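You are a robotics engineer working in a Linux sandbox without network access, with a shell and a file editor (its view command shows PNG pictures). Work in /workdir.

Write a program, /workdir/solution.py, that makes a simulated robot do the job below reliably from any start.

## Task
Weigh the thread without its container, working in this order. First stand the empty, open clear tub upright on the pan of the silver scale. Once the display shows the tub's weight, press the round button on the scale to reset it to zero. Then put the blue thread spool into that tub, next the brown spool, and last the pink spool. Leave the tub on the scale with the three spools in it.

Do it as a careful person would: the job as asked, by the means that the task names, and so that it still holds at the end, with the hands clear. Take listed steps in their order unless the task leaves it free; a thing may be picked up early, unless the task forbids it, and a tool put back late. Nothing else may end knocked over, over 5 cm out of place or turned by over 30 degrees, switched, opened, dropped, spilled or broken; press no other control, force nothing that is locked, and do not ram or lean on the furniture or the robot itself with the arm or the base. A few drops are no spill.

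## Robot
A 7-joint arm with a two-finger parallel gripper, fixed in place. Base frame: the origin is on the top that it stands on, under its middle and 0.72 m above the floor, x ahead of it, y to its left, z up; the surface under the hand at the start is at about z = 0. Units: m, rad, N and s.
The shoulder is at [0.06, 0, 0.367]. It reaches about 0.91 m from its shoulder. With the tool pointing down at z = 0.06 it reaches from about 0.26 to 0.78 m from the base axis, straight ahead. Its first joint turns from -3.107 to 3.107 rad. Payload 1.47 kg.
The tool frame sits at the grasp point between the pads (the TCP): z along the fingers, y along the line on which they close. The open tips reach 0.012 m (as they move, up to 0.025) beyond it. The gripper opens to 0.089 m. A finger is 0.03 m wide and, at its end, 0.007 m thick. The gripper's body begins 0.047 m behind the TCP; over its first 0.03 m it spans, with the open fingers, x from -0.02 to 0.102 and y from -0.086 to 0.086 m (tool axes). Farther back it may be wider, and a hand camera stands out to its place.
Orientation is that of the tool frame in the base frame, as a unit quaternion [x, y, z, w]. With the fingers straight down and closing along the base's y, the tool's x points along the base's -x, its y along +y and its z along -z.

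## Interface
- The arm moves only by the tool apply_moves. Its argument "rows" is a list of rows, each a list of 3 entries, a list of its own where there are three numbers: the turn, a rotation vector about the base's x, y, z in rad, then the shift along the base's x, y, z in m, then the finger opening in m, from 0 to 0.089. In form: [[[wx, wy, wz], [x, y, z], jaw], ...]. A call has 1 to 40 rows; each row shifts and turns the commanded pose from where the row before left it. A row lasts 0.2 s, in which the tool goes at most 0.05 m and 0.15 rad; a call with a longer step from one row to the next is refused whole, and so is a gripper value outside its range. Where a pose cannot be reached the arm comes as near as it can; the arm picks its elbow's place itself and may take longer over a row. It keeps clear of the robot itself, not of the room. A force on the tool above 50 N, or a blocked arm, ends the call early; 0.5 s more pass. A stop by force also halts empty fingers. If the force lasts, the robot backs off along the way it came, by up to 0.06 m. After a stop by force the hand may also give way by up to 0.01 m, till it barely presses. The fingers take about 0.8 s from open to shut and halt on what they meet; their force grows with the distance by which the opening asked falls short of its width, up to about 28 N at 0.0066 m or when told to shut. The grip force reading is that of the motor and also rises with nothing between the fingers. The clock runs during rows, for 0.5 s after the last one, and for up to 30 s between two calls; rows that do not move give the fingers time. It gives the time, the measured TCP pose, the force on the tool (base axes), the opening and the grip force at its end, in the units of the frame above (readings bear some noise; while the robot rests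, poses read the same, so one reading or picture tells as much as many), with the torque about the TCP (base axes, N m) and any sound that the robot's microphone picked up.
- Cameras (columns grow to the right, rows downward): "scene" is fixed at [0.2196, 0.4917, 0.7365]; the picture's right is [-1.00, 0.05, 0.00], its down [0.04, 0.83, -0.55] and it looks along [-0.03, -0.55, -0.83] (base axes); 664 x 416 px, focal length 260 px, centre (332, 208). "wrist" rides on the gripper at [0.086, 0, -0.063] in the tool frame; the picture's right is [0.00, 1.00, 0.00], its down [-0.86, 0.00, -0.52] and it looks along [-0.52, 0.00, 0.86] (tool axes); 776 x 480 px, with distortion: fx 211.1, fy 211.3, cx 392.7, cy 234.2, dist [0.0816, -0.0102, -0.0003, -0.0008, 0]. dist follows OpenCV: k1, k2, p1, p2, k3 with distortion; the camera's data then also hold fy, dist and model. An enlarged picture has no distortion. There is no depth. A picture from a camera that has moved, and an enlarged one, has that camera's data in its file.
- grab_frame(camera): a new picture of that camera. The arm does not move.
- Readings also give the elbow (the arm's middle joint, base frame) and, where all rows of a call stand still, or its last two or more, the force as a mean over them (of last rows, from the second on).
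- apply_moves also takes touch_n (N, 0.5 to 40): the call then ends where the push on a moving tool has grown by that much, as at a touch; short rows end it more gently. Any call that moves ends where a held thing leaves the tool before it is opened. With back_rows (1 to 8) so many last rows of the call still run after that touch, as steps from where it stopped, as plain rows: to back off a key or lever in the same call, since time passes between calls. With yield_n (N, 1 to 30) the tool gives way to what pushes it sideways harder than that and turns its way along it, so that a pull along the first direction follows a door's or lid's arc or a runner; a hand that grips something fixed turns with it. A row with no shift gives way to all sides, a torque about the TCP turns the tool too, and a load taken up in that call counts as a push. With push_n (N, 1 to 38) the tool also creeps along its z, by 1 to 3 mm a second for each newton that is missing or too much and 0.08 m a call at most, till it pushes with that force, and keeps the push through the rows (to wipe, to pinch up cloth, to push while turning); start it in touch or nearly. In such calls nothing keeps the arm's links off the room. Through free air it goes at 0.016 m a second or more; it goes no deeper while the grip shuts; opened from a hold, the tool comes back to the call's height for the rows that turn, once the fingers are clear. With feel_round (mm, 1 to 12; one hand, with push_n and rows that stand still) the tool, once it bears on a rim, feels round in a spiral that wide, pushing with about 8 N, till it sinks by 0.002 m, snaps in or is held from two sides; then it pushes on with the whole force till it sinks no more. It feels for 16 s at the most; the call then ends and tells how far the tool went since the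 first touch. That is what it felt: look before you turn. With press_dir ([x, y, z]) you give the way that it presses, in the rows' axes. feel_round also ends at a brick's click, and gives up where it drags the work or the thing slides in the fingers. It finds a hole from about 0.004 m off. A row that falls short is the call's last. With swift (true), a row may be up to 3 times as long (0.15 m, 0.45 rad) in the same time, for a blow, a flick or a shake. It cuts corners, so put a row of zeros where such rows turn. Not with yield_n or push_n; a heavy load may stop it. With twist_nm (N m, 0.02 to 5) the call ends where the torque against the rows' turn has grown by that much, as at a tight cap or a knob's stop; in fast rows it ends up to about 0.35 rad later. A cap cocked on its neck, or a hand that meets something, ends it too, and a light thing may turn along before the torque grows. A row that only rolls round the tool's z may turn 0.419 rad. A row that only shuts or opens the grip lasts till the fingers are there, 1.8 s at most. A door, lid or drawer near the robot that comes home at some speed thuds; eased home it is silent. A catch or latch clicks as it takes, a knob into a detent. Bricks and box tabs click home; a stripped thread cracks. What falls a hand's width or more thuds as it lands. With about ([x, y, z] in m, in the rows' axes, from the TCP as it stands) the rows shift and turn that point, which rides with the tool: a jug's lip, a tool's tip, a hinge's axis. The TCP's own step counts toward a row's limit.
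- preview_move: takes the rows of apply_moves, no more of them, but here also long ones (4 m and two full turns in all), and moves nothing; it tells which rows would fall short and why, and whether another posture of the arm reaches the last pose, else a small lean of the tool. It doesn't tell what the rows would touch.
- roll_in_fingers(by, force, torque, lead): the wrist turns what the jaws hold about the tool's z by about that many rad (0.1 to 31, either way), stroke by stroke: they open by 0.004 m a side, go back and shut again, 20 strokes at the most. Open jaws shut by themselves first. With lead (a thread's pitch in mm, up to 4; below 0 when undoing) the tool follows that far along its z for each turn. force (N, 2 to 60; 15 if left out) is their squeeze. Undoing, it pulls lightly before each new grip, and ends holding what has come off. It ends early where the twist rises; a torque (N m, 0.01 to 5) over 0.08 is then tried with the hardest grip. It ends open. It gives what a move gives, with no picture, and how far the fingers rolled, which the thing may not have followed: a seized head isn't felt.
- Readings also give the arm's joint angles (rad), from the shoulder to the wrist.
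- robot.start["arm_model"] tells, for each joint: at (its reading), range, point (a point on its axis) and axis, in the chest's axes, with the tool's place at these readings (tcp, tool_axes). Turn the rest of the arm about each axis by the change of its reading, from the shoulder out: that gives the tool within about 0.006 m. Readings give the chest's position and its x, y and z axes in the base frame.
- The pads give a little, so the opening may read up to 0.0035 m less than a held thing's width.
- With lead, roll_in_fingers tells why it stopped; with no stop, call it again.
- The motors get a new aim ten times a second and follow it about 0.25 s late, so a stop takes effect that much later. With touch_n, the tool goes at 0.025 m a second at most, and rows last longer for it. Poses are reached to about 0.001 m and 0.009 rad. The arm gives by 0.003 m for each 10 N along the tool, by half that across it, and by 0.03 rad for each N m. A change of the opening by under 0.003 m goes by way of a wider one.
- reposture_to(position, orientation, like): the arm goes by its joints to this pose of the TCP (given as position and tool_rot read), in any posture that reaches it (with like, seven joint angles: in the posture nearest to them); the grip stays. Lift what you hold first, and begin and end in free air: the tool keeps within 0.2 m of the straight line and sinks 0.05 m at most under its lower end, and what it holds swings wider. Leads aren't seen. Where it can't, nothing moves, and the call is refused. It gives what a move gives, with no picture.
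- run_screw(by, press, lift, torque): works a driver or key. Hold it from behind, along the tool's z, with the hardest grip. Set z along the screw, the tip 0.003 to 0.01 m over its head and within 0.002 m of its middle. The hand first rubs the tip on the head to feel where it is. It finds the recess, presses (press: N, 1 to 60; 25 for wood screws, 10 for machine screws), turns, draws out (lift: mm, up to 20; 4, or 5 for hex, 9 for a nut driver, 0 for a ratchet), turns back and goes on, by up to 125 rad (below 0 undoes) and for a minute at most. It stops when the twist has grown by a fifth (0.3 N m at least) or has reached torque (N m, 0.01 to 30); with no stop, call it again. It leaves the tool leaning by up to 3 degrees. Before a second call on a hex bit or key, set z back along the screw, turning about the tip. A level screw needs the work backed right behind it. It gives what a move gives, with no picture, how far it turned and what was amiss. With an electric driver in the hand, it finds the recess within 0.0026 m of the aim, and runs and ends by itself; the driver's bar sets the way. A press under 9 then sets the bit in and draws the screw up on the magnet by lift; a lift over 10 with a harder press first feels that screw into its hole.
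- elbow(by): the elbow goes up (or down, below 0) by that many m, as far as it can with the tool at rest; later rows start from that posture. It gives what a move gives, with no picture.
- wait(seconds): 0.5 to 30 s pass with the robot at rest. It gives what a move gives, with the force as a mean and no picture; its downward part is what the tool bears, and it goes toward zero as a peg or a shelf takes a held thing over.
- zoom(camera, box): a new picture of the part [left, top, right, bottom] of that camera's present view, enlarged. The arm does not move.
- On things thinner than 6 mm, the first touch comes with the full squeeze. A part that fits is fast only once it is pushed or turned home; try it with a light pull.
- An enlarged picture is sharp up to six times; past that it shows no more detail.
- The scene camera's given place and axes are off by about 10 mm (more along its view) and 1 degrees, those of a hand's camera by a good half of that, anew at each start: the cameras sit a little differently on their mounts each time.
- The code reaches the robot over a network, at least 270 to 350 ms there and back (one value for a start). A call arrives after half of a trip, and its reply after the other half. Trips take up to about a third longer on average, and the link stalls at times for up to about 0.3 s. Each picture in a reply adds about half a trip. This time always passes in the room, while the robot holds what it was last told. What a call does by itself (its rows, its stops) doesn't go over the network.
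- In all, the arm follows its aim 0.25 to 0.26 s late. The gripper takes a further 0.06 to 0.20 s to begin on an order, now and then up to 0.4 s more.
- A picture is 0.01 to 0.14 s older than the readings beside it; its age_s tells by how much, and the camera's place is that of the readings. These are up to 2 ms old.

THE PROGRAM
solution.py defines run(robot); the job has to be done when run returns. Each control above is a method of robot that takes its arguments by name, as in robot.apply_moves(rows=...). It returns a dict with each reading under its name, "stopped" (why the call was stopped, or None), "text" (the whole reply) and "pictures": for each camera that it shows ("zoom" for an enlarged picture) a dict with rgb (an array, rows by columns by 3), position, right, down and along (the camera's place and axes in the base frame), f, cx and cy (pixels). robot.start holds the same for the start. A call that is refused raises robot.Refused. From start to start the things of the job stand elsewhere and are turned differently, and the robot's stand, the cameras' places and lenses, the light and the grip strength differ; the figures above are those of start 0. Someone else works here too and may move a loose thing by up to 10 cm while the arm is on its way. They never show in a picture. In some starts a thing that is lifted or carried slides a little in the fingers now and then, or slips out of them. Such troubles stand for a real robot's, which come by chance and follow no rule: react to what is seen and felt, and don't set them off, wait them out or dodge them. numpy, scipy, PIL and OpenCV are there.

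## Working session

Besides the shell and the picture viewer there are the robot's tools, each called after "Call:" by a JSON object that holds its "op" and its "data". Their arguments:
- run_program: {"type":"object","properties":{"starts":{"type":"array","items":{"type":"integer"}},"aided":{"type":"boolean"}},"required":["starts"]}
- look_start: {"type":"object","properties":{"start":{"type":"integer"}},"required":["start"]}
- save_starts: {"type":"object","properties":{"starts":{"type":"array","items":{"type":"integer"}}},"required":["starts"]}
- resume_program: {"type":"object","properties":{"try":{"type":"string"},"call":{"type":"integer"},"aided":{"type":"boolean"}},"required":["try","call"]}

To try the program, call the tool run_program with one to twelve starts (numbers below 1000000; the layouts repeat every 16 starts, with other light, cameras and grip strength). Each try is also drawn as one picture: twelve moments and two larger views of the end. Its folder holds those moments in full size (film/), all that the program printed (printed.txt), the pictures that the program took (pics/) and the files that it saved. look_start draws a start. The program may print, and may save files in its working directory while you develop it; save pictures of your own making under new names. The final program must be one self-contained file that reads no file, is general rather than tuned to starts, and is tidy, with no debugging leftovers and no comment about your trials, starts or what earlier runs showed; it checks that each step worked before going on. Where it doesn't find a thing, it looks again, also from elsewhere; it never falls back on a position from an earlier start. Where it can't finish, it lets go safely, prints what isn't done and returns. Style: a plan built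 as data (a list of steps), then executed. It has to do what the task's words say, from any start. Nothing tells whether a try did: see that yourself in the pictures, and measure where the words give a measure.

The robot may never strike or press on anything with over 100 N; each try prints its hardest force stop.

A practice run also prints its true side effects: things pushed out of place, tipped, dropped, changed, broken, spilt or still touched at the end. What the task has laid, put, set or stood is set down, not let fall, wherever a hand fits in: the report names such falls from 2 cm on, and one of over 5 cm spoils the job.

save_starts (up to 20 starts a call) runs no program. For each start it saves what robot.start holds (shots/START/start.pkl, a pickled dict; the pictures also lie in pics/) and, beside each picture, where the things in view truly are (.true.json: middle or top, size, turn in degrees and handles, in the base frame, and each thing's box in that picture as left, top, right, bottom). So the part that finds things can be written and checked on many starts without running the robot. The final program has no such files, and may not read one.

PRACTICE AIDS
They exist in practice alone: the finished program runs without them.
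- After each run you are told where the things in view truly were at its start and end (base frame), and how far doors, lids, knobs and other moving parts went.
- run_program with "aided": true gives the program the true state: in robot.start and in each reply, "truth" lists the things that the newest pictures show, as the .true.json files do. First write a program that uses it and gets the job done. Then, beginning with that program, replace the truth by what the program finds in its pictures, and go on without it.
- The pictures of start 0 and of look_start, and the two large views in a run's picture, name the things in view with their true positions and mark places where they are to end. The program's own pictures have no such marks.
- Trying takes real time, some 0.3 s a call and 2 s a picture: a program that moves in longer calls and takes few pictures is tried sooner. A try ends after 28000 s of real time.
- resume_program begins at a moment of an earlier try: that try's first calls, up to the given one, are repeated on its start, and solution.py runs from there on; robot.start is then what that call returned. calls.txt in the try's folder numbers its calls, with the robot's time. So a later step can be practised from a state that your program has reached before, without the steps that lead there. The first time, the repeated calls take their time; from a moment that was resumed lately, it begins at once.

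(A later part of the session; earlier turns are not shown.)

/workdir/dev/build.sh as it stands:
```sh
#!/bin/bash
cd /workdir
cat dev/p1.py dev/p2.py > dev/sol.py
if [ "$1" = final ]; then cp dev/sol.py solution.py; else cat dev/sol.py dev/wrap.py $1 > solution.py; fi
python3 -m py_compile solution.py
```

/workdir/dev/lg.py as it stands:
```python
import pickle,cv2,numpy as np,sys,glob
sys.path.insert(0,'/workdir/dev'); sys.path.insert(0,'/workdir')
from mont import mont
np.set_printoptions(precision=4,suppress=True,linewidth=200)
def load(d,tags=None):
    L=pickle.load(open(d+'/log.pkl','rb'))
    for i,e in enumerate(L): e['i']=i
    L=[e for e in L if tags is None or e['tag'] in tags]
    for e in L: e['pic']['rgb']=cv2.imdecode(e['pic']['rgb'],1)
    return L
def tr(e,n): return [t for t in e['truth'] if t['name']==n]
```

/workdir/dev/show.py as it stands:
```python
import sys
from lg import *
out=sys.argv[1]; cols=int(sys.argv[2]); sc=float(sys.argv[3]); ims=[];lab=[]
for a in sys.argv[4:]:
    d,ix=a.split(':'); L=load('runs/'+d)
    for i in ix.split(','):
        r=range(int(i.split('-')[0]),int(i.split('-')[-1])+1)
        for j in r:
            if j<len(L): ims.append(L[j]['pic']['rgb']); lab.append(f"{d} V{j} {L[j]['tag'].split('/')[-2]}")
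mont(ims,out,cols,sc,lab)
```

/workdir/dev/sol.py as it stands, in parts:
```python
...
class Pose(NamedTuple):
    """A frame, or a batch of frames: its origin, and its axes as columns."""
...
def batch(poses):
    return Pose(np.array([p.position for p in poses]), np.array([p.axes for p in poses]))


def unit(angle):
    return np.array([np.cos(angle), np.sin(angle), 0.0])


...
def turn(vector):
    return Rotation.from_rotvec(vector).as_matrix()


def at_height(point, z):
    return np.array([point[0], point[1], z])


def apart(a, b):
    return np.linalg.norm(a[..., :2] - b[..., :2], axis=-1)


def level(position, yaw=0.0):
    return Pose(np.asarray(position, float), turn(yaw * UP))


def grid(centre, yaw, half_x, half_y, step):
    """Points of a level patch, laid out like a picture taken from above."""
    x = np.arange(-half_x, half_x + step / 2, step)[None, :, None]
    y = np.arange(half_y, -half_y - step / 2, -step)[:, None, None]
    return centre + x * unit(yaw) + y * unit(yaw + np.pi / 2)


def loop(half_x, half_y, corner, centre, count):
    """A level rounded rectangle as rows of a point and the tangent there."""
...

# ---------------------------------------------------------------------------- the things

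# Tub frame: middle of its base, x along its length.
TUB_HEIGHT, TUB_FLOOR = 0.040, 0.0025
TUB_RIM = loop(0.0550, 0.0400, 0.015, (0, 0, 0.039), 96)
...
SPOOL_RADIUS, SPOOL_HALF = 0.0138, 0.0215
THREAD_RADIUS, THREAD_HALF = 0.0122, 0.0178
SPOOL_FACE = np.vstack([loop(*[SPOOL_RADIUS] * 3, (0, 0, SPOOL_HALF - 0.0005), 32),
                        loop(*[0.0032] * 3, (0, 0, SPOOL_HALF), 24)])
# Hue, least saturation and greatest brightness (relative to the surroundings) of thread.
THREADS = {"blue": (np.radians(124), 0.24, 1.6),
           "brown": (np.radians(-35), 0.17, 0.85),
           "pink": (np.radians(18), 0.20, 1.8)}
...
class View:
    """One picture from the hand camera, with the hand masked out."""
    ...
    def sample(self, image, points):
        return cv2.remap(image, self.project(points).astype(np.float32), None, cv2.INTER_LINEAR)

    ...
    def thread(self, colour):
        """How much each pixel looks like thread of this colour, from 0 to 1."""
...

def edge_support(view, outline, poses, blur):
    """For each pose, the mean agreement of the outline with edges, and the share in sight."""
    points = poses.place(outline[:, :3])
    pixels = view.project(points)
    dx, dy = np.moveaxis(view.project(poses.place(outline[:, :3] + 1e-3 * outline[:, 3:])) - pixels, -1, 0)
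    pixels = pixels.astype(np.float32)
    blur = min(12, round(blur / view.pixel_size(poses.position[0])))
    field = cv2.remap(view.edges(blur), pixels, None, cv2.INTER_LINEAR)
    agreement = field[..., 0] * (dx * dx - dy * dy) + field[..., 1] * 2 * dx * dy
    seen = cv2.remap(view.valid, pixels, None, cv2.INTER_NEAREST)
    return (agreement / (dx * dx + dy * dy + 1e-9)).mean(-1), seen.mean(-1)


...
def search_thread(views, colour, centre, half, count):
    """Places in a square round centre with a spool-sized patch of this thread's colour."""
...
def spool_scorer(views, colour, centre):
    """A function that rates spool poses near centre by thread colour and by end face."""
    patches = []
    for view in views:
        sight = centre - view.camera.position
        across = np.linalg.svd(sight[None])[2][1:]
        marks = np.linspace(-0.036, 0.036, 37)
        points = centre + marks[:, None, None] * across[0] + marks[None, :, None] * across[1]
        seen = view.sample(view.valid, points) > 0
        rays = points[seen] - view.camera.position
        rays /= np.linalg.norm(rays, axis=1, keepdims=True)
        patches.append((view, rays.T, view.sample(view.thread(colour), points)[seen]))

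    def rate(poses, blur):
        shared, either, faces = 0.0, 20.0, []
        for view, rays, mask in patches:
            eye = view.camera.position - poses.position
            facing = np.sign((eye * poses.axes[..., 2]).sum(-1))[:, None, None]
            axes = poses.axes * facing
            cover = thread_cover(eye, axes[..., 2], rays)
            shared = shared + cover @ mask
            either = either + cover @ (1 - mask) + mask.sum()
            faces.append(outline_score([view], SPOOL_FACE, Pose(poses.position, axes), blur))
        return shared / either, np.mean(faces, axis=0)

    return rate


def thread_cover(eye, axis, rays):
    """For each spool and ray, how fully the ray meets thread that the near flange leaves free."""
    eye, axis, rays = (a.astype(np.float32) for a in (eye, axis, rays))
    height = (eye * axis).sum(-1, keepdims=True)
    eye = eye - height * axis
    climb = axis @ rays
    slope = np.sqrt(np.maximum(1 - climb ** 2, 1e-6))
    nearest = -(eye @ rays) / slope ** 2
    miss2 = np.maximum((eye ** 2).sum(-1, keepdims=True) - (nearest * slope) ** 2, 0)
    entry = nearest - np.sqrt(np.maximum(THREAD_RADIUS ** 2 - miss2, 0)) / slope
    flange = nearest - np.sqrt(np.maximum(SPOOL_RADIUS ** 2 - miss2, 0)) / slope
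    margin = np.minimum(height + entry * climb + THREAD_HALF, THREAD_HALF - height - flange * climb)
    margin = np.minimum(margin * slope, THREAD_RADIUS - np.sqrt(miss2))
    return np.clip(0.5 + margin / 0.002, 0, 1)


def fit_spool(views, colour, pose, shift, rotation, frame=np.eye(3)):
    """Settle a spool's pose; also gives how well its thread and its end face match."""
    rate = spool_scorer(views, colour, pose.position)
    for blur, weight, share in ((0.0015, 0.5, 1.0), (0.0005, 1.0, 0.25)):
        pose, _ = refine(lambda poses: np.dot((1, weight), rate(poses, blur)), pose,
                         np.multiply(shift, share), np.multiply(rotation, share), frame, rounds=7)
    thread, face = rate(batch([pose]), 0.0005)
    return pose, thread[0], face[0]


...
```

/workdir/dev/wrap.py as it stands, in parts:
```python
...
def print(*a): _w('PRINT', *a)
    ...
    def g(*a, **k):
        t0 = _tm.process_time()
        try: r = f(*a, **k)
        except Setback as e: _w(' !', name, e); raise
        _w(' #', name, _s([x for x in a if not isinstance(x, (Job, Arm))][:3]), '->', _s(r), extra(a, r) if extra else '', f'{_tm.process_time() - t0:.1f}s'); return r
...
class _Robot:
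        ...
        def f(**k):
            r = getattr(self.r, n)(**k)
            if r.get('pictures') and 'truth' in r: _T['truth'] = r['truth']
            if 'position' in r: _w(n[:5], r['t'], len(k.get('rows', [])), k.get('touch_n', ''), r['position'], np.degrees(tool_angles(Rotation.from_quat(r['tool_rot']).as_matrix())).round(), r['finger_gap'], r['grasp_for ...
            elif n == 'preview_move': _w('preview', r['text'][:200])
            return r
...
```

View /tmp/a.png

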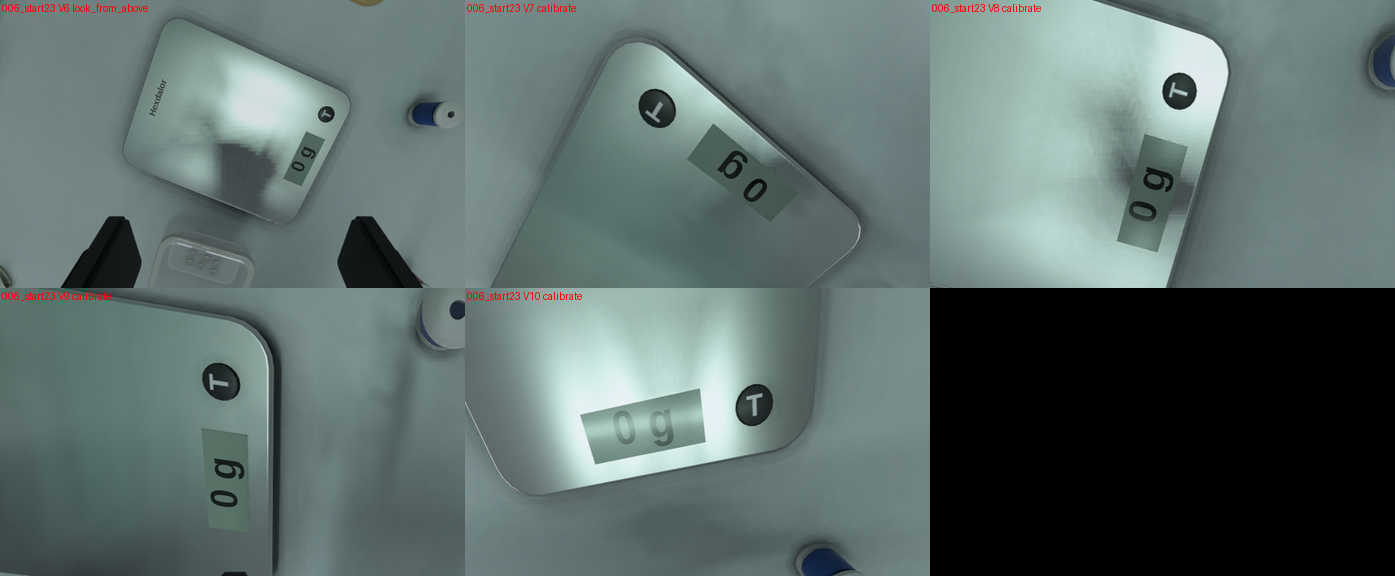

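```bash
cd /workdir && cat > dev/f.sh <<'E'
#!/bin/bash
sed -n $2p /workdir/runs/$1/out.txt | grep -v "${3:-fit_level\|fit_spool}\|None  0\|^preview every\|# inspect\|# attempt" | sed 's/ \[[-0-9. ]*\] *\(stopped.*\)\?$/ \1/; s/  [0-9.]*s$//' | cut -c1-${4:-165}
E
chmod +x dev/f.sh; dev/f.sh 006_start16 188,470 'fit_level\|fit_spool ((V[0-9]*, \|recognise_tub\|recognise_spool (blue\|0.13[0-9]*\] \['
```

```text
apply 182.5 13 2.5 [0.6194, 0.4373, 0.0426] [38. -0. -0.] 0.052 0.0 
 # fit_spool ((V35), brown, <[0.6186 0.4371 0.0215] y0 t0>) -> (<[0.6189 0.4371 0.0215] y0 t0>, 0.676, 1.024)
 # follow (brown) -> [ 0.0003 -0.      0.    ] ERR [-1.1  0.1 -0.5] tilt 0 0.1s
apply 185.5 2  [0.6194, 0.4373, 0.0428] [38. -0. -0.] 0.0275 27.6 
apply 188.3 6  [0.6189, 0.4373, 0.118] [38. -0. -0.] 0.0184 0.0 stopped in row 6: the held thing left the tool; th 
PRINT put the brown spool into the tub: it slipped out of the fingers
apply 189.7 3  [0.618, 0.4369, 0.1251] [38. -0. -0.] 0.0184 0.1 
apply 191.6 2  [0.618, 0.437, 0.1249] [38. -0. -0.] 0.0888 0.0 
 # recognise_spool (brown, (V38, V39), [0.6189 0.4373 0.0215]) -> <[0.6379 0.4641 0.0135] y-6 t77> ERR [ 3.9 -2.9 -0.5] tilt 90 0.6s
preview would fall short: row 10, 11, 12, 14 (row 10: the arm is stretched; short by 0.004 m and 0.087 rad; another posture of the arm reaches the last pose)
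preview would fall short: row 11, 12 (row 11: the arm is stretched; short by 0.005 m and 0.105 rad; another posture of the arm reaches the last pose)
 # spool_grasp (brown) -> (<[0.628  0.4642 0.0345] y152 t25>, 0.052)
apply 212.4 22  [0.6296, 0.4621, 0.0839] [152. -22. -11.] 0.0517 0.0 
 # fit_spool ((V40), brown, <[0.6379 0.4641 0.0135] y-6 t77>) -> (<[0.6281 0.4697 0.0135] y-6 t77>, 0.616, 0.279)
 ! follow the spool is no longer where it was
PRINT put the brown spool into the tub: the spool is no longer where it was
apply 214.7 4  [0.6295, 0.463, 0.1232] [152. -22. -11.] 0.0517 0.0 
apply 216.9 2  [0.6296, 0.463, 0.123] [152. -22. -11.] 0.089 0.0 
apply 218.9 6  [0.6285, 0.4635, 0.2537] [152. -22. -11.] 0.089 0.1 
apply 222.4 12  [0.5206, 0.1406, 0.3393] [152. -22. -12.] 0.089 0.1 
repos 226.0 0  [0.5187, 0.1421, 0.3398] [17. -0. -0.] 0.089 0.0 
 # recognise_spool (brown, (V43, V44), [0.6379 0.4641 0.0135]) -> <[0.6325 0.4664 0.011 ] y-26 t89> ERR [-1.5 -0.6 -3. ] tilt 90 0.5s
 ! spool_grasp there is no free pose for the hand within reach
PRINT put the brown spool into the tub: there is no free pose for the hand within reach
apply 243.1 5  [0.5516, 0.5003, 0.2521] [45. 22.  0.] 0.089 0.1 
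apply 246.9 13  [0.5208, 0.1396, 0.3405] [45. 22.  0.] 0.089 0.1 
repos 248.8 0  [0.5188, 0.1421, 0.3398] [17.  0. -0.] 0.089 0.1 
 # recognise_spool (brown, (V47, V48), [0.6325 0.4664 0.011 ]) -> <[0.6324 0.4665 0.012 ] y-26 t89> ERR [-1.6 -0.5 -2. ] tilt 90 0.6s
 # spool_grasp (brown) -> (<[0.6251 0.4518 0.0288] y64 t15>, 0.052)
apply 265.7 8  [0.6234, 0.4529, 0.0784] [64. 15. -0.] 0.0519 0.0 
 # fit_spool ((V49), brown, <[0.6324 0.4665 0.012 ] y-26 t89>) -> (<[0.6338 0.469  0.012 ] y-26 t89>, 0.750, 0.868)
 # follow (brown) -> [0.0013 0.0025 0.    ] ERR [-0.2  2.  -2. ] tilt 90 0.1s
apply 267.7 3  [0.6264, 0.453, 0.0772] [64. 15. -0.] 0.0519 0.1 
apply 272.4 19 2.5 [0.6274, 0.4547, 0.0295] [63. 15.  0.] 0.0519 0.0 
 # fit_spool ((V50), brown, <[0.6338 0.469  0.012 ] y-26 t89>) -> (<[0.6325 0.4662 0.012 ] y-26 t89>, 0.759, 1.003)
 # follow (brown) -> [-0.0013 -0.0028  0.    ] ERR [-1.5 -0.8 -2. ] tilt 90 0.1s
apply 274.6 4 2.5 [0.6256, 0.4514, 0.0291] [63. 15.  0.] 0.0519 0.1 
apply 276.7 2  [0.6256, 0.4514, 0.0289] [63. 15.  0.] 0.0271 26.5 
apply 278.8 6  [0.6259, 0.4494, 0.1041] [63. 15.  0.] 0.0257 1.4 [ 0.4  1.   0.3  1.2 -0.2  0.7 -0.4]  [('heard', 'thud')]
 # fit_spool ((V51), brown, <[0.6328 0.4642 0.0872] y-26 t90>) -> (<[0.6404 0.4712 0.0787] y-28 t52>, 0.064, 0.223)
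 # fit_spool ((V51), brown, <[0.6328 0.4642 0.0872] y-26 t62>) -> (<[0.6371 0.4807 0.0907] y-25 t51>, 0.038, 0.407)
 # fit_spool ((V51), brown, <[0.6328 0.4642 0.0872] y-27 t61>) -> (<[0.6405 0.4715 0.0801] y-28 t53>, 0.064, 0.222)
 # measure_in_hand () -> None <[ 0.0115 -0.0004  0.0205] y89 t76>ERR [31.8 29.2 65.2] tilt 180 0.2s
 # free_spots () -> arr(48, 3)
apply 281.0 26  [0.6259, 0.4493, 0.104] [63. 15.  0.] 0.019 0.0 stopped in row 1: the held thing left the tool; th 
 ! stand_on_table it slipped out of the fingers
PRINT put the brown spool into the tub: it slipped out of the fingers
apply 282.4 3  [0.6255, 0.4493, 0.1246] [63. 15.  0.] 0.019 0.0 
apply 284.5 2  [0.6255, 0.4493, 0.1243] [63. 15.  0.] 0.0885 0.1 
apply 286.5 6  [0.6269, 0.4464, 0.2478] [63. 15.  0.] 0.0885 0.0 
apply 290.1 12  [0.5185, 0.1452, 0.343] [63. 15.  0.] 0.0885 0.1 
repos 292.3 0  [0.5184, 0.1422, 0.3397] [17. -0. -0.] 0.0885 0.0 
 # recognise_spool (brown, (V54, V55), [0.6259 0.4493 0.0215]) -> <[0.5998 0.4336 0.0202] y0 t0> ERR [-1.2 -0.4 -1.8] tilt 180 0.6s
 # spool_grasp (brown) -> (<[0.5998 0.4336 0.0425] y39 t0>, 0.052)
apply 309.7 9  [0.6017, 0.4349, 0.076] [39.  0.  0.] 0.0524 0.1 
 # fit_spool ((V56), brown, <[0.5998 0.4336 0.0202] y0 t0>) -> (<[0.5995 0.4331 0.0202] y0 t0>, 0.668, 0.724)
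 # follow (brown) -> [-0.0003 -0.0004  0.    ] ERR [-1.5 -0.9 -1.8] tilt 180 0.1s
apply 311.7 3  [0.599, 0.4319, 0.0762] [39. -0.  0.] 0.0524 0.1 
apply 315.3 14 2.5 [0.5983, 0.4334, 0.044] [39.  0. -0.] 0.0524 0.0 
 # fit_spool ((V57), brown, <[0.5995 0.4331 0.0202] y0 t0>) -> (<[0.5995 0.4333 0.0202] y0 t0>, 0.705, 0.681)
 # follow (brown) -> [-0.      0.0001  0.    ] ERR [-1.5 -0.7 -1.8] tilt 180 0.1s
apply 318.2 2  [0.5983, 0.4335, 0.0441] [39.  0. -0.] 0.027 27.6 
apply 320.3 6  [0.5989, 0.4315, 0.1202] [39.  0. -0.] 0.027 27.1 
apply 323.6 12  [0.3913, 0.3513, 0.1167] [56.  0.  0.] 0.027 27.4 
 # follow (tub) -> [-0.001  -0.0014  0.    ] ERR [-1.4 -2.2 -0. ] tilt 0 0.1s
 # fit_spool ((V59), brown, <[0.3925 0.3515 0.0928] y17 t0>) -> (<[0.3884 0.3473 0.082 ] y11 t36>, 0.538, 1.402)
 # fit_spool ((V59), brown, <[0.3925 0.3515 0.0928] y13 t29>) -> (<[0.389  0.3472 0.0822] y11 t36>, 0.523, 1.417)
 # fit_spool ((V59), brown, <[0.3925 0.3515 0.0928] y13 t29>) -> (<[0.3903 0.3498 0.0841] y11 t36>, 0.521, 1.410)
 # measure_in_hand () -> None <[-0.005  -0.0002  0.0347] y45 t35>ERR [ -4.6  -5.7 -12. ] tilt 180 0.2s
 # fit_spool ((V60), brown, <[0.3884 0.3473 0.082 ] y11 t36>) -> (<[0.3893 0.3477 0.0831] y11 t35>, 0.526, 1.405)
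 # fit_spool ((V60), brown, <[0.3884 0.3473 0.082 ] y17 t7>) -> (<[0.3858 0.343  0.079 ] y11 t36>, 0.555, 1.377)
 # fit_spool ((V60), brown, <[0.3884 0.3473 0.082 ] y-6 t64>) -> (<[0.3895 0.3479 0.0834] y11 t35>, 0.523, 1.410)
 # measure_in_hand () -> None <[-0.01    0.0002  0.0377] y45 t35>ERR [ -7.2 -10.  -15. ] tilt 180 0.2s
 # free_spots () -> arr(48, 3)
apply 330.1 15  [0.5031, 0.2561, 0.07] [ 30. -30.  -0.] 0.027 27.3 
apply 332.5 8 2.0 [0.5053, 0.2557, 0.0551] [ 30. -30.  -0.] 0.027 27.3 
apply 335.3 13 2.0 [0.5063, 0.2567, 0.0453] [ 30. -30.  -0.] 0.027 27.4 stopped in row 10: the force on the tool changed b 
 # touch_down (<[0.5048 0.2559 0.0503] y30 t30>) -> -0.005
apply 337.2 2  [0.5063, 0.2566, 0.0453] [ 30. -30.  -0.] 0.0518 0.1 
apply 339.8 9  [0.5061, 0.2562, 0.125] [ 30. -30.  -0.] 0.0518 0.1 
apply 341.4 2  [0.5062, 0.2562, 0.1248] [ 30. -30.  -0.] 0.0889 0.1 
 # recognise_spool (brown, (V61, V62), [0.4825 0.2429 0.0177]) -> <[0.5185 0.2654 0.0133] y-69 t79> ERR [-0.5  0.4 -0.7] tilt 90 0.6s
 # spool_grasp (brown) -> (<[0.5274 0.2707 0.0312] y31 t30>, 0.052)
apply 350.9 10  [0.5274, 0.2705, 0.0793] [ 31. -30.   0.] 0.0518 0.1 
 # fit_spool ((V63), brown, <[0.5185 0.2654 0.0133] y-69 t79>) -> (<[0.5149 0.2626 0.0133] y-69 t79>, 0.359, 0.473)
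 ! follow the spool is no longer where it was
PRINT put the brown spool into the tub: the spool is no longer where it was
apply 353.1 4  [0.5264, 0.2704, 0.1249] [ 31. -30.   0.] 0.0518 0.0 
apply 354.9 2  [0.5266, 0.2705, 0.1252] [ 31. -30.   0.] 0.089 0.0 
apply 357.0 6  [0.5262, 0.2702, 0.2503] [ 31. -30.   0.] 0.089 0.1 
apply 359.6 7  [0.5207, 0.1406, 0.339] [ 31. -30.   0.] 0.089 0.1 
repos 361.4 0  [0.5186, 0.1418, 0.3398] [17.  0. -0.] 0.089 0.1 
apply 381.8 27  [0.2065, -0.3711, 0.2804] [-69.   9.  -0.] 0.089 0.1 
apply 385.4 11  [0.5022, -0.3748, 0.2792] [-40.  23.   0.] 0.089 0.2 
apply 389.2 12  [0.7322, -0.1035, 0.2822] [-8. 32. -1.] 0.089 0.1 
apply 392.8 11  [0.7165, 0.2407, 0.2798] [20. 31.  0.] 0.089 0.1 
apply 395.9 9  [0.52, 0.3867, 0.3194] [40. 17.  0.] 0.089 0.1 
apply 399.4 11  [0.4691, 0.1052, 0.2815] [15.  8.  0.] 0.089 0.1 
 # suspects (brown) -> ((<[0.5181 0.2626 0.034 ] y0 t0>, 0.400))
 # recognise_spool (brown, (V74, V75), [0.5181 0.2626 0.034 ]) -> <[0.5149 0.2613 0.0138] y-54 t79> ERR [-4.1 -3.7 -0.2] tilt 90 0.6s
 # spool_grasp (brown) -> (<[0.5336 0.273  0.0293] y32 t30>, 0.052)
apply 410.2 10  [0.5347, 0.2706, 0.082] [ 32. -30.   0.] 0.0518 0.0 
 # fit_spool ((V76), brown, <[0.5149 0.2613 0.0138] y-54 t79>) -> (<[0.5153 0.2624 0.0138] y-54 t79>, 0.311, 0.453)
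 ! follow the spool is no longer where it was
PRINT put the brown spool into the tub: the spool is no longer where it was
apply 412.4 4  [0.5338, 0.2714, 0.126] [ 32. -30.   0.] 0.0518 0.1 
apply 414.1 2  [0.5338, 0.2713, 0.1258] [ 32. -30.   0.] 0.0889 0.1 
apply 416.1 6  [0.534, 0.2715, 0.2473] [ 32. -30.   0.] 0.0889 0.0 
apply 418.7 7  [0.5215, 0.1431, 0.3436] [ 32. -30.   0.] 0.0889 0.1 
repos 420.5 0  [0.5186, 0.1415, 0.3399] [17.  0. -0.] 0.0889 0.0 
apply 436.7 7  [0.4738, 0.2761, 0.3218] [35. 26. -0.] 0.0889 0.2 
PRINT put the brown spool into the tub: the arm fell short of its aim
apply 437.7 1  [0.4738, 0.2764, 0.3217] [35. 26. -0.] 0.0889 0.0 
apply 438.8 1  [0.4738, 0.2764, 0.3217] [35. 26. -0.] 0.0889 0.0 
apply 441.2 6  [0.5198, 0.144, 0.3408] [35. 26.  0.] 0.0889 0.0 
```

```bash
cd /workdir && python3 dev/show.py /tmp/a.png 4 0.55 006_start16:38,40,49,50,57,59,61,63 006_start17:52,53,54,55
```

```text
(no output)
```

View /tmp/a.png

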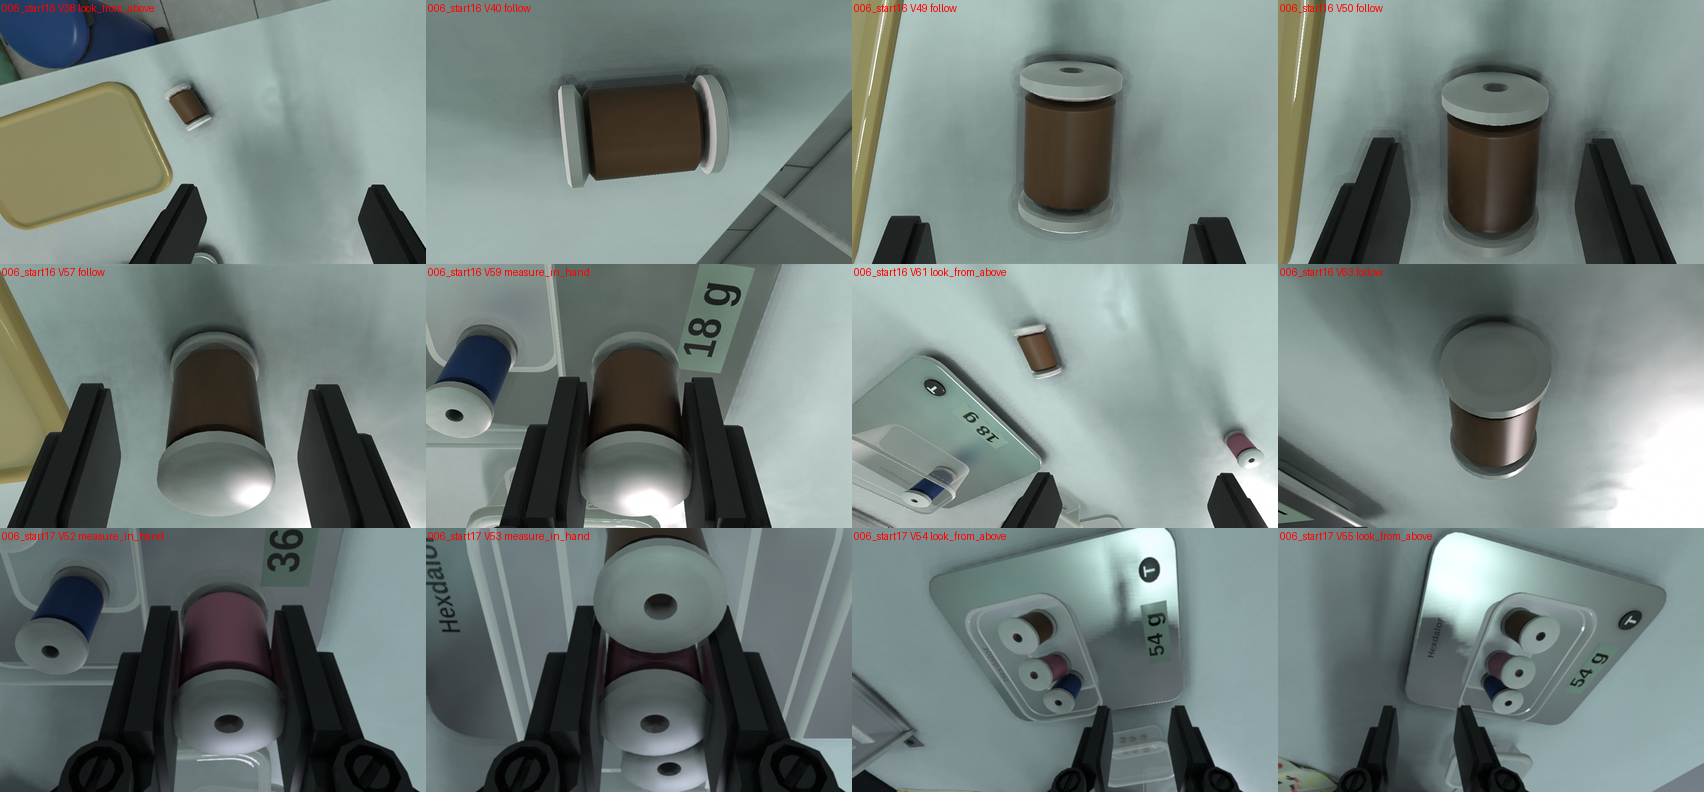

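```bash
cd /workdir && python3 - <<'E'
p='dev/p1.py'; s=open(p).read()
def rep(a,b,n=1):
    global s
    assert s.count(a)==n,(a,s.count(a))
    s=s.replace(a,b)
rep('''THREAD_RADIUS, THREAD_HALF = 0.0122, 0.0178
SPOOL_FACE = np.vstack([loop(*[SPOOL_RADIUS] * 3, (0, 0, SPOOL_HALF - 0.0005), 32),
                        loop(*[0.0032] * 3, (0, 0, SPOOL_HALF), 24)])
''','''THREAD_RADIUS, THREAD_HALF, FLANGE = 0.0122, 0.0165, 0.018
# Its contour for an eye on the side of +x and +z.
SPOOL_OUTLINE = np.vstack([
    circle(SPOOL_RADIUS, SPOOL_HALF - 0.0005, 32), circle(0.0032, SPOOL_HALF, 12),
    *[row for radius, z in ((SPOOL_RADIUS, FLANGE), (THREAD_RADIUS, -THREAD_HALF), (SPOOL_RADIUS, -SPOOL_HALF))
      for row in circle(radius, z, 24) if row[0] > 0],
    *[(0.001, side * THREAD_RADIUS, z, 0, 0, 1) for side in (-1, 1) for z in np.linspace(-0.014, 0.014, 10)]])
''')
rep('''

# ---------------------------------------------------------------------------- the things
''','''

def circle(radius, z, count):
    return loop(radius, radius, radius, (0, 0, z), count)


# ---------------------------------------------------------------------------- the things
''')
rep('''def edge_support(view, outline, poses, blur):''','''def edge_support(view, outline, poses, blur, visible=1.0):''')
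rep('''    return (agreement / (dx * dx + dy * dy + 1e-9)).mean(-1), seen.mean(-1)''','''    return (visible * agreement / (dx * dx + dy * dy + 1e-9)).mean(-1), (visible * seen).mean(-1)''')
a=s.index("    def rate(poses, blur):"); b=s.index("def thread_cover")
s=s[:a]+'''    def rate(poses, blur):
        shared, either, edges = 0.0, 20.0, []
        for view, rays, mask in patches:
            eye = view.camera.position - poses.position
            axis = poses.axes[..., 2] * np.sign((eye * poses.axes[..., 2]).sum(-1, keepdims=True))
            cover = thread_cover(eye, axis, rays)
            shared = shared + cover @ mask
            either = either + cover @ (1 - mask) + mask.sum()
            edges.append(spool_edges(view, poses.position, axis, blur))
        return (shared / either, *np.mean(edges, axis=0))

    return rate


def spool_edges(view, positions, axis, blur):
    """Edge support of those parts of the spools' contours that the near flange leaves free."""
    eye = view.camera.position - positions
    side = np.cross(axis, eye)
    side /= np.linalg.norm(side, axis=1, keepdims=True)
    axes = np.stack([np.cross(side, axis), side, axis], axis=-1)
    eye = eye[:, None] @ axes
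    points = SPOOL_OUTLINE[:, :3]
    share = np.maximum(FLANGE - points[:, 2:], 0) / np.maximum(eye[..., 2:] - points[:, 2:], 1e-3)
    crossing = np.linalg.norm((points + share * (eye - points))[..., :2], axis=-1)
    visible = np.where(points[:, 2] < FLANGE, np.clip((crossing - SPOOL_RADIUS) / 0.002, 0, 1), 1.0)
    return edge_support(view, SPOOL_OUTLINE, Pose(positions, axes), blur, visible)


'''+s[b:]
rep("THREAD_HALF - height - flange * climb)","FLANGE - height - flange * climb)")
rep("by thread colour and by end face.","by thread colour and by contour.")
rep('''how well its thread and its end face match."""''','''how well its thread and its contour match."""''')
rep("np.dot((1, weight), rate(poses, blur))","np.dot((1, weight, 0), rate(poses, blur))")
rep('''    thread, face = rate(batch([pose]), 0.0005)
    return pose, thread[0], face[0]''','''    thread, support, seen = np.ravel(rate(batch([pose]), 0.0005))
    return pose, thread, support / max(seen, 0.5)''')
open(p,'w').write(s)
E
dev/build.sh; cat > dev/t6.py <<'E'
from lg import *
import sol; from sol import *
from multiprocessing import Pool
def mk(e): return View(e['pic'],Pose(*e['pose']),e['gap'],e['mount'])
def job(d):
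    L=load(d); out=[]; last=None
    I=[e for e in L if 'inspect' in e['tag']]
    done=set()
    for a,b in zip(I[::2],I[1::2]):
        V=[mk(a),mk(b)]
        mid=(a['pose'][0]+b['pose'][0])/2
        for t in tr(b,'thread spool'):
            c=np.array(t['centre'])
            if apart(c,mid)>0.2: continue
            col=max(THREADS,key=lambda k:sum(v.sample(v.thread(k),grid(c,0,.012,.012,.002)).mean() for v in V)) if 'colour' not in t else t['colour']
            key=(tuple(np.round(c,2)),tuple(np.round(mid,1)),len(tr(b,'thread spool')))
            if key in done: continue
            done.add(key)
            seeds=search_thread(V,col,at_height(c,0.025),0.05,1)
            if not seeds: out.append(f'{d} {a["i"]} {col} NOSEED'); continue
            seed=seeds[0]
            F=[fit_spool(V,col,level(seed),(0.005,0.005,0.01),(0,0,0))]
            G=[fit_spool(V,col,Pose(seed,turn(np.pi/2*unit(y))),(0.005,0.005,0.01),(0,0,0.3)) for y in np.arange(4)*np.pi/4]
            G.sort(key=lambda f:-f[1]-f[2]/2)
            s=lambda f:f'{((f[0].position-c)*1000).round()} {f[1]:.2f} {f[2]:.2f}'
            ax=lambda f:f'{np.degrees(np.arctan2(f[0].axes[1,2],f[0].axes[0,2]))%180:.0f}'
            out.append(f'{d[5:]} {a["i"]} {col} z{c[2]} t{t["tilt"]} | S {s(F[0])} | L {s(G[0])}'+(f' ax {[(ax(g),round(float(g[1]+g[2]/2),2)) for g in G]}' if 5<t['tilt']<175 else ''))
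    return out
if __name__=='__main__':
    print(tr(load(sys.argv[1])[20],'thread spool')[:1])
    for o in Pool(4).map(job,sys.argv[1:]): print('\n'.join(o))
E
nproc; OMP_NUM_THREADS=1 python3 dev/t6.py runs/006_start{16,17,18,22} runs/005_start7
```

```text
2
[{'name': 'thread spool', 'centre': [0.61, 0.337, 0.022], 'size': [0.028, 0.028, 0.043], 'yaw': 3.0, 'tilt': 0, 'foot_top_z': [0.0, 0.043]}]
006_start16 11 pink z0.022 t0 | S [-1. -1. -1.] 0.71 1.25 | L [ -4.  -8. -16.] 0.34 0.40
006_start16 23 blue z0.022 t0 | S [-1. -0. -1.] 0.68 1.13 | L [  2.   2. -32.] 0.32 0.41
006_start16 23 brown z0.022 t0 | S [-2. -1. -1.] 0.70 1.24 | L [ -1.   6. -22.] 0.25 0.49
006_start16 30 blue z0.042 t0 | S [-1. -0. -1.] 0.78 1.35 | L [ -3.  -1. -19.] 0.52 0.29
006_start16 32 brown z0.022 t0 | S [-2. -1. -2.] 0.50 1.15 | L [ -2.  -4. -36.] 0.23 0.42
006_start16 38 brown z0.014 t90 | S [-1.  1. 22.] 0.39 0.16 | L [-2. -1. -1.] 0.79 0.89 ax [('60', 1.23), ('60', 1.23), ('61', 1.23), ('159', 0.78)]
006_start16 54 brown z0.022 t180 | S [-1. -0. -2.] 0.51 0.89 | L [ -3.   1. -34.] 0.26 0.36
006_start16 61 blue z0.042 t0 | S [-2. -0. -1.] 0.58 1.18 | L [11. -7. -3.] 0.61 0.26
006_start16 61 brown z0.014 t90 | S [-0. -0. 24.] 0.51 0.17 | L [-2. -1. -0.] 0.79 0.90 ax [('29', 1.24), ('29', 1.24), ('29', 1.24), ('29', 1.23)]
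006_start16 66 brown z0.014 t90 | S [-1. -1. 13.] 0.53 0.10 | L [-2. -2. -1.] 0.80 0.80 ax [('31', 1.2), ('31', 1.2), ('31', 1.2), ('151', 0.79)]
006_start17 20 blue z0.022 t0 | S [ 1. -1. -1.] 0.72 1.13 | L [  2.  -3. -22.] 0.38 0.45
006_start17 20 brown z0.022 t0 | S [ -1.  10. -10.] 0.78 0.59 | L [  1.   9. -18.] 0.58 0.56
006_start17 20 pink z0.022 t0 | S [ 0. -1. -2.] 0.77 0.82 | L [ -9. -13. -18.] 0.52 0.66
006_start17 27 blue z0.042 t0 | S [ 1. -1. -1.] 0.75 1.28 | L [  2.  -3. -19.] 0.49 0.36
006_start17 29 brown z0.022 t0 | S [ 1. -1. -2.] 0.54 1.11 | L [  1.  -2. -37.] 0.26 0.46
006_start17 36 brown z0.042 t0 | S [ 1. -1. -1.] 0.66 1.28 | L [ -1.  -6. -25.] 0.35 0.55
006_start17 38 pink z0.022 t0 | S [ 1. -0. -1.] 0.74 1.12 | L [  1.  -3. -22.] 0.42 0.40
006_start17 54 blue z0.042 t0 | S [ 1. -1. -1.] 0.55 1.05 | L [ -5. -12. -35.] 0.40 0.31
006_start17 54 pink z0.044 t14 | S [-1. -1. -3.] 0.55 0.40 | L [ -6.  -7. -26.] 0.41 0.35 ax [('50', 0.58), ('50', 0.58), ('50', 0.58), ('140', 0.56)]
runs/006_start18 15 blue NOSEED
006_start18 15 pink z0.022 t0 | S [ 0.  1. -1.] 0.80 1.11 | L [ 2.  5. -8.] 0.59 0.20
006_start18 20 blue z0.022 t0 | S [ 1.  0. -1.] 0.74 1.13 | L [  2.   1. -26.] 0.39 0.40
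006_start18 23 blue z0.022 t0 | S [ 1. -1. -1.] 0.74 1.13 | L [ -6.  29. -40.] 0.56 0.63
006_start18 25 blue z0.022 t0 | S [ 0.  0. -2.] 0.74 1.12 | L [ -1.   3. -22.] 0.40 0.39
006_start18 32 blue z0.042 t0 | S [ 1.  0. -1.] 0.75 1.34 | L [  1.  -2. -18.] 0.47 0.35
006_start18 34 brown z0.022 t0 | S [ 0.  1. -1.] 0.37 1.11 | L [ -2.  -6. -43.] 0.15 0.42
006_start18 41 brown z0.042 t0 | S [ 1. -0. -1.] 0.68 1.25 | L [  4.   3. -22.] 0.34 0.64
006_start18 43 blue z0.042 t0 | S [ 0.  0. -2.] 0.57 1.19 | L [ 3. -3. -9.] 0.59 0.22
006_start18 43 pink z0.022 t0 | S [ 1.  1. -1.] 0.75 1.13 | L [  0.  -2. -28.] 0.40 0.46
006_start18 59 pink z0.022 t0 | S [ 0.  0. -1.] 0.81 1.11 | L [  3.   8. -10.] 0.61 0.18
006_start18 61 pink z0.022 t0 | S [ 0.  0. -1.] 0.75 1.11 | L [ -0.  -2. -28.] 0.40 0.45
006_start18 95 pink z0.042 t0 | S [ 1. -0. -1.] 0.75 1.23 | L [ -4.  -1. -23.] 0.46 0.26
006_start22 20 blue z0.022 t0 | S [-1. -0. -1.] 0.71 1.13 | L [  0.  -2. -24.] 0.36 0.41
006_start22 20 brown z0.022 t0 | S [-1. -0. -1.] 0.58 1.18 | L [  1.   3. -22.] 0.32 0.46
006_start22 20 pink z0.022 t0 | S [-1. -1. -1.] 0.78 1.03 | L [ -1.  -5. -24.] 0.52 0.35
006_start22 27 blue z0.042 t0 | S [-0. -1. -1.] 0.76 1.32 | L [  0.  -3. -16.] 0.47 0.39
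006_start22 29 brown z0.022 t0 | S [-1. -1. -1.] 0.49 1.13 | L [ -2.  -4. -34.] 0.22 0.44
006_start22 29 pink z0.022 t0 | S [-6. -2. -5.] 0.73 0.55 | L [-17. -16. -36.] 0.67 0.62
006_start22 36 blue z0.042 t0 | S [-1. -1. -1.] 0.72 1.27 | L [ -3.  -7. -32.] 0.44 0.34
006_start22 36 brown z0.034 t90 | S [-0.  1. 20.] 0.55 0.23 | L [-1. -0.  0.] 0.78 0.85 ax [('35', 1.21), ('35', 1.21), ('35', 1.21), ('155', 0.75)]
006_start22 38 pink z0.022 t0 | S [-1. -1. -1.] 0.74 1.12 | L [ -1.  -3. -22.] 0.41 0.48
006_start22 43 pink z0.022 t0 | S [-0. -1. -1.] 0.70 1.27 | L [ -1.  -3. -17.] 0.28 0.45
006_start22 52 pink z0.022 t0 | S [-0. -1. -0.] 0.71 1.07 | L [  0.   0. -28.] 0.37 0.50
006_start22 61 pink z0.022 t0 | S [-0. -1. -0.] 0.72 1.07 | L [  1.   0. -27.] 0.37 0.47
005_start7 24 blue z0.022 t0 | S [ 1. -1. -3.] 0.31 1.26 | L [  4.  -2. -24.] 0.08 0.49
005_start7 24 brown z0.022 t0 | S [ 1. -1. -2.] 0.66 1.10 | L [  5.  -0. -29.] 0.30 0.53
runs/005_start7 24 blue NOSEED
005_start7 31 blue z0.042 t0 | S [ 1. -1. -1.] 0.62 1.16 | L [ -7.   1. -33.] 0.31 0.47
005_start7 33 brown z0.022 t0 | S [ 1. -1. -2.] 0.60 1.13 | L [  3.  -2. -17.] 0.25 0.50
runs/005_start7 33 blue NOSEED
005_start7 38 brown z0.022 t0 | S [ 1. -2. -1.] 0.16 1.07 | L [ -2.  -4. -35.] 0.05 0.44
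005_start7 38 pink z0.022 t0 | S [ 1. -2. -1.] 0.78 1.08 | L [-17.  -6. -39.] 0.54 0.49
005_start7 48 blue z0.042 t0 | S [ 1. -1. -1.] 0.62 1.27 | L [ -8.  -1. -33.] 0.26 0.43
005_start7 57 brown z0.022 t0 | S [ 1. -2. -1.] 0.19 1.10 | L [  2.  -1. -21.] 0.06 0.44
```

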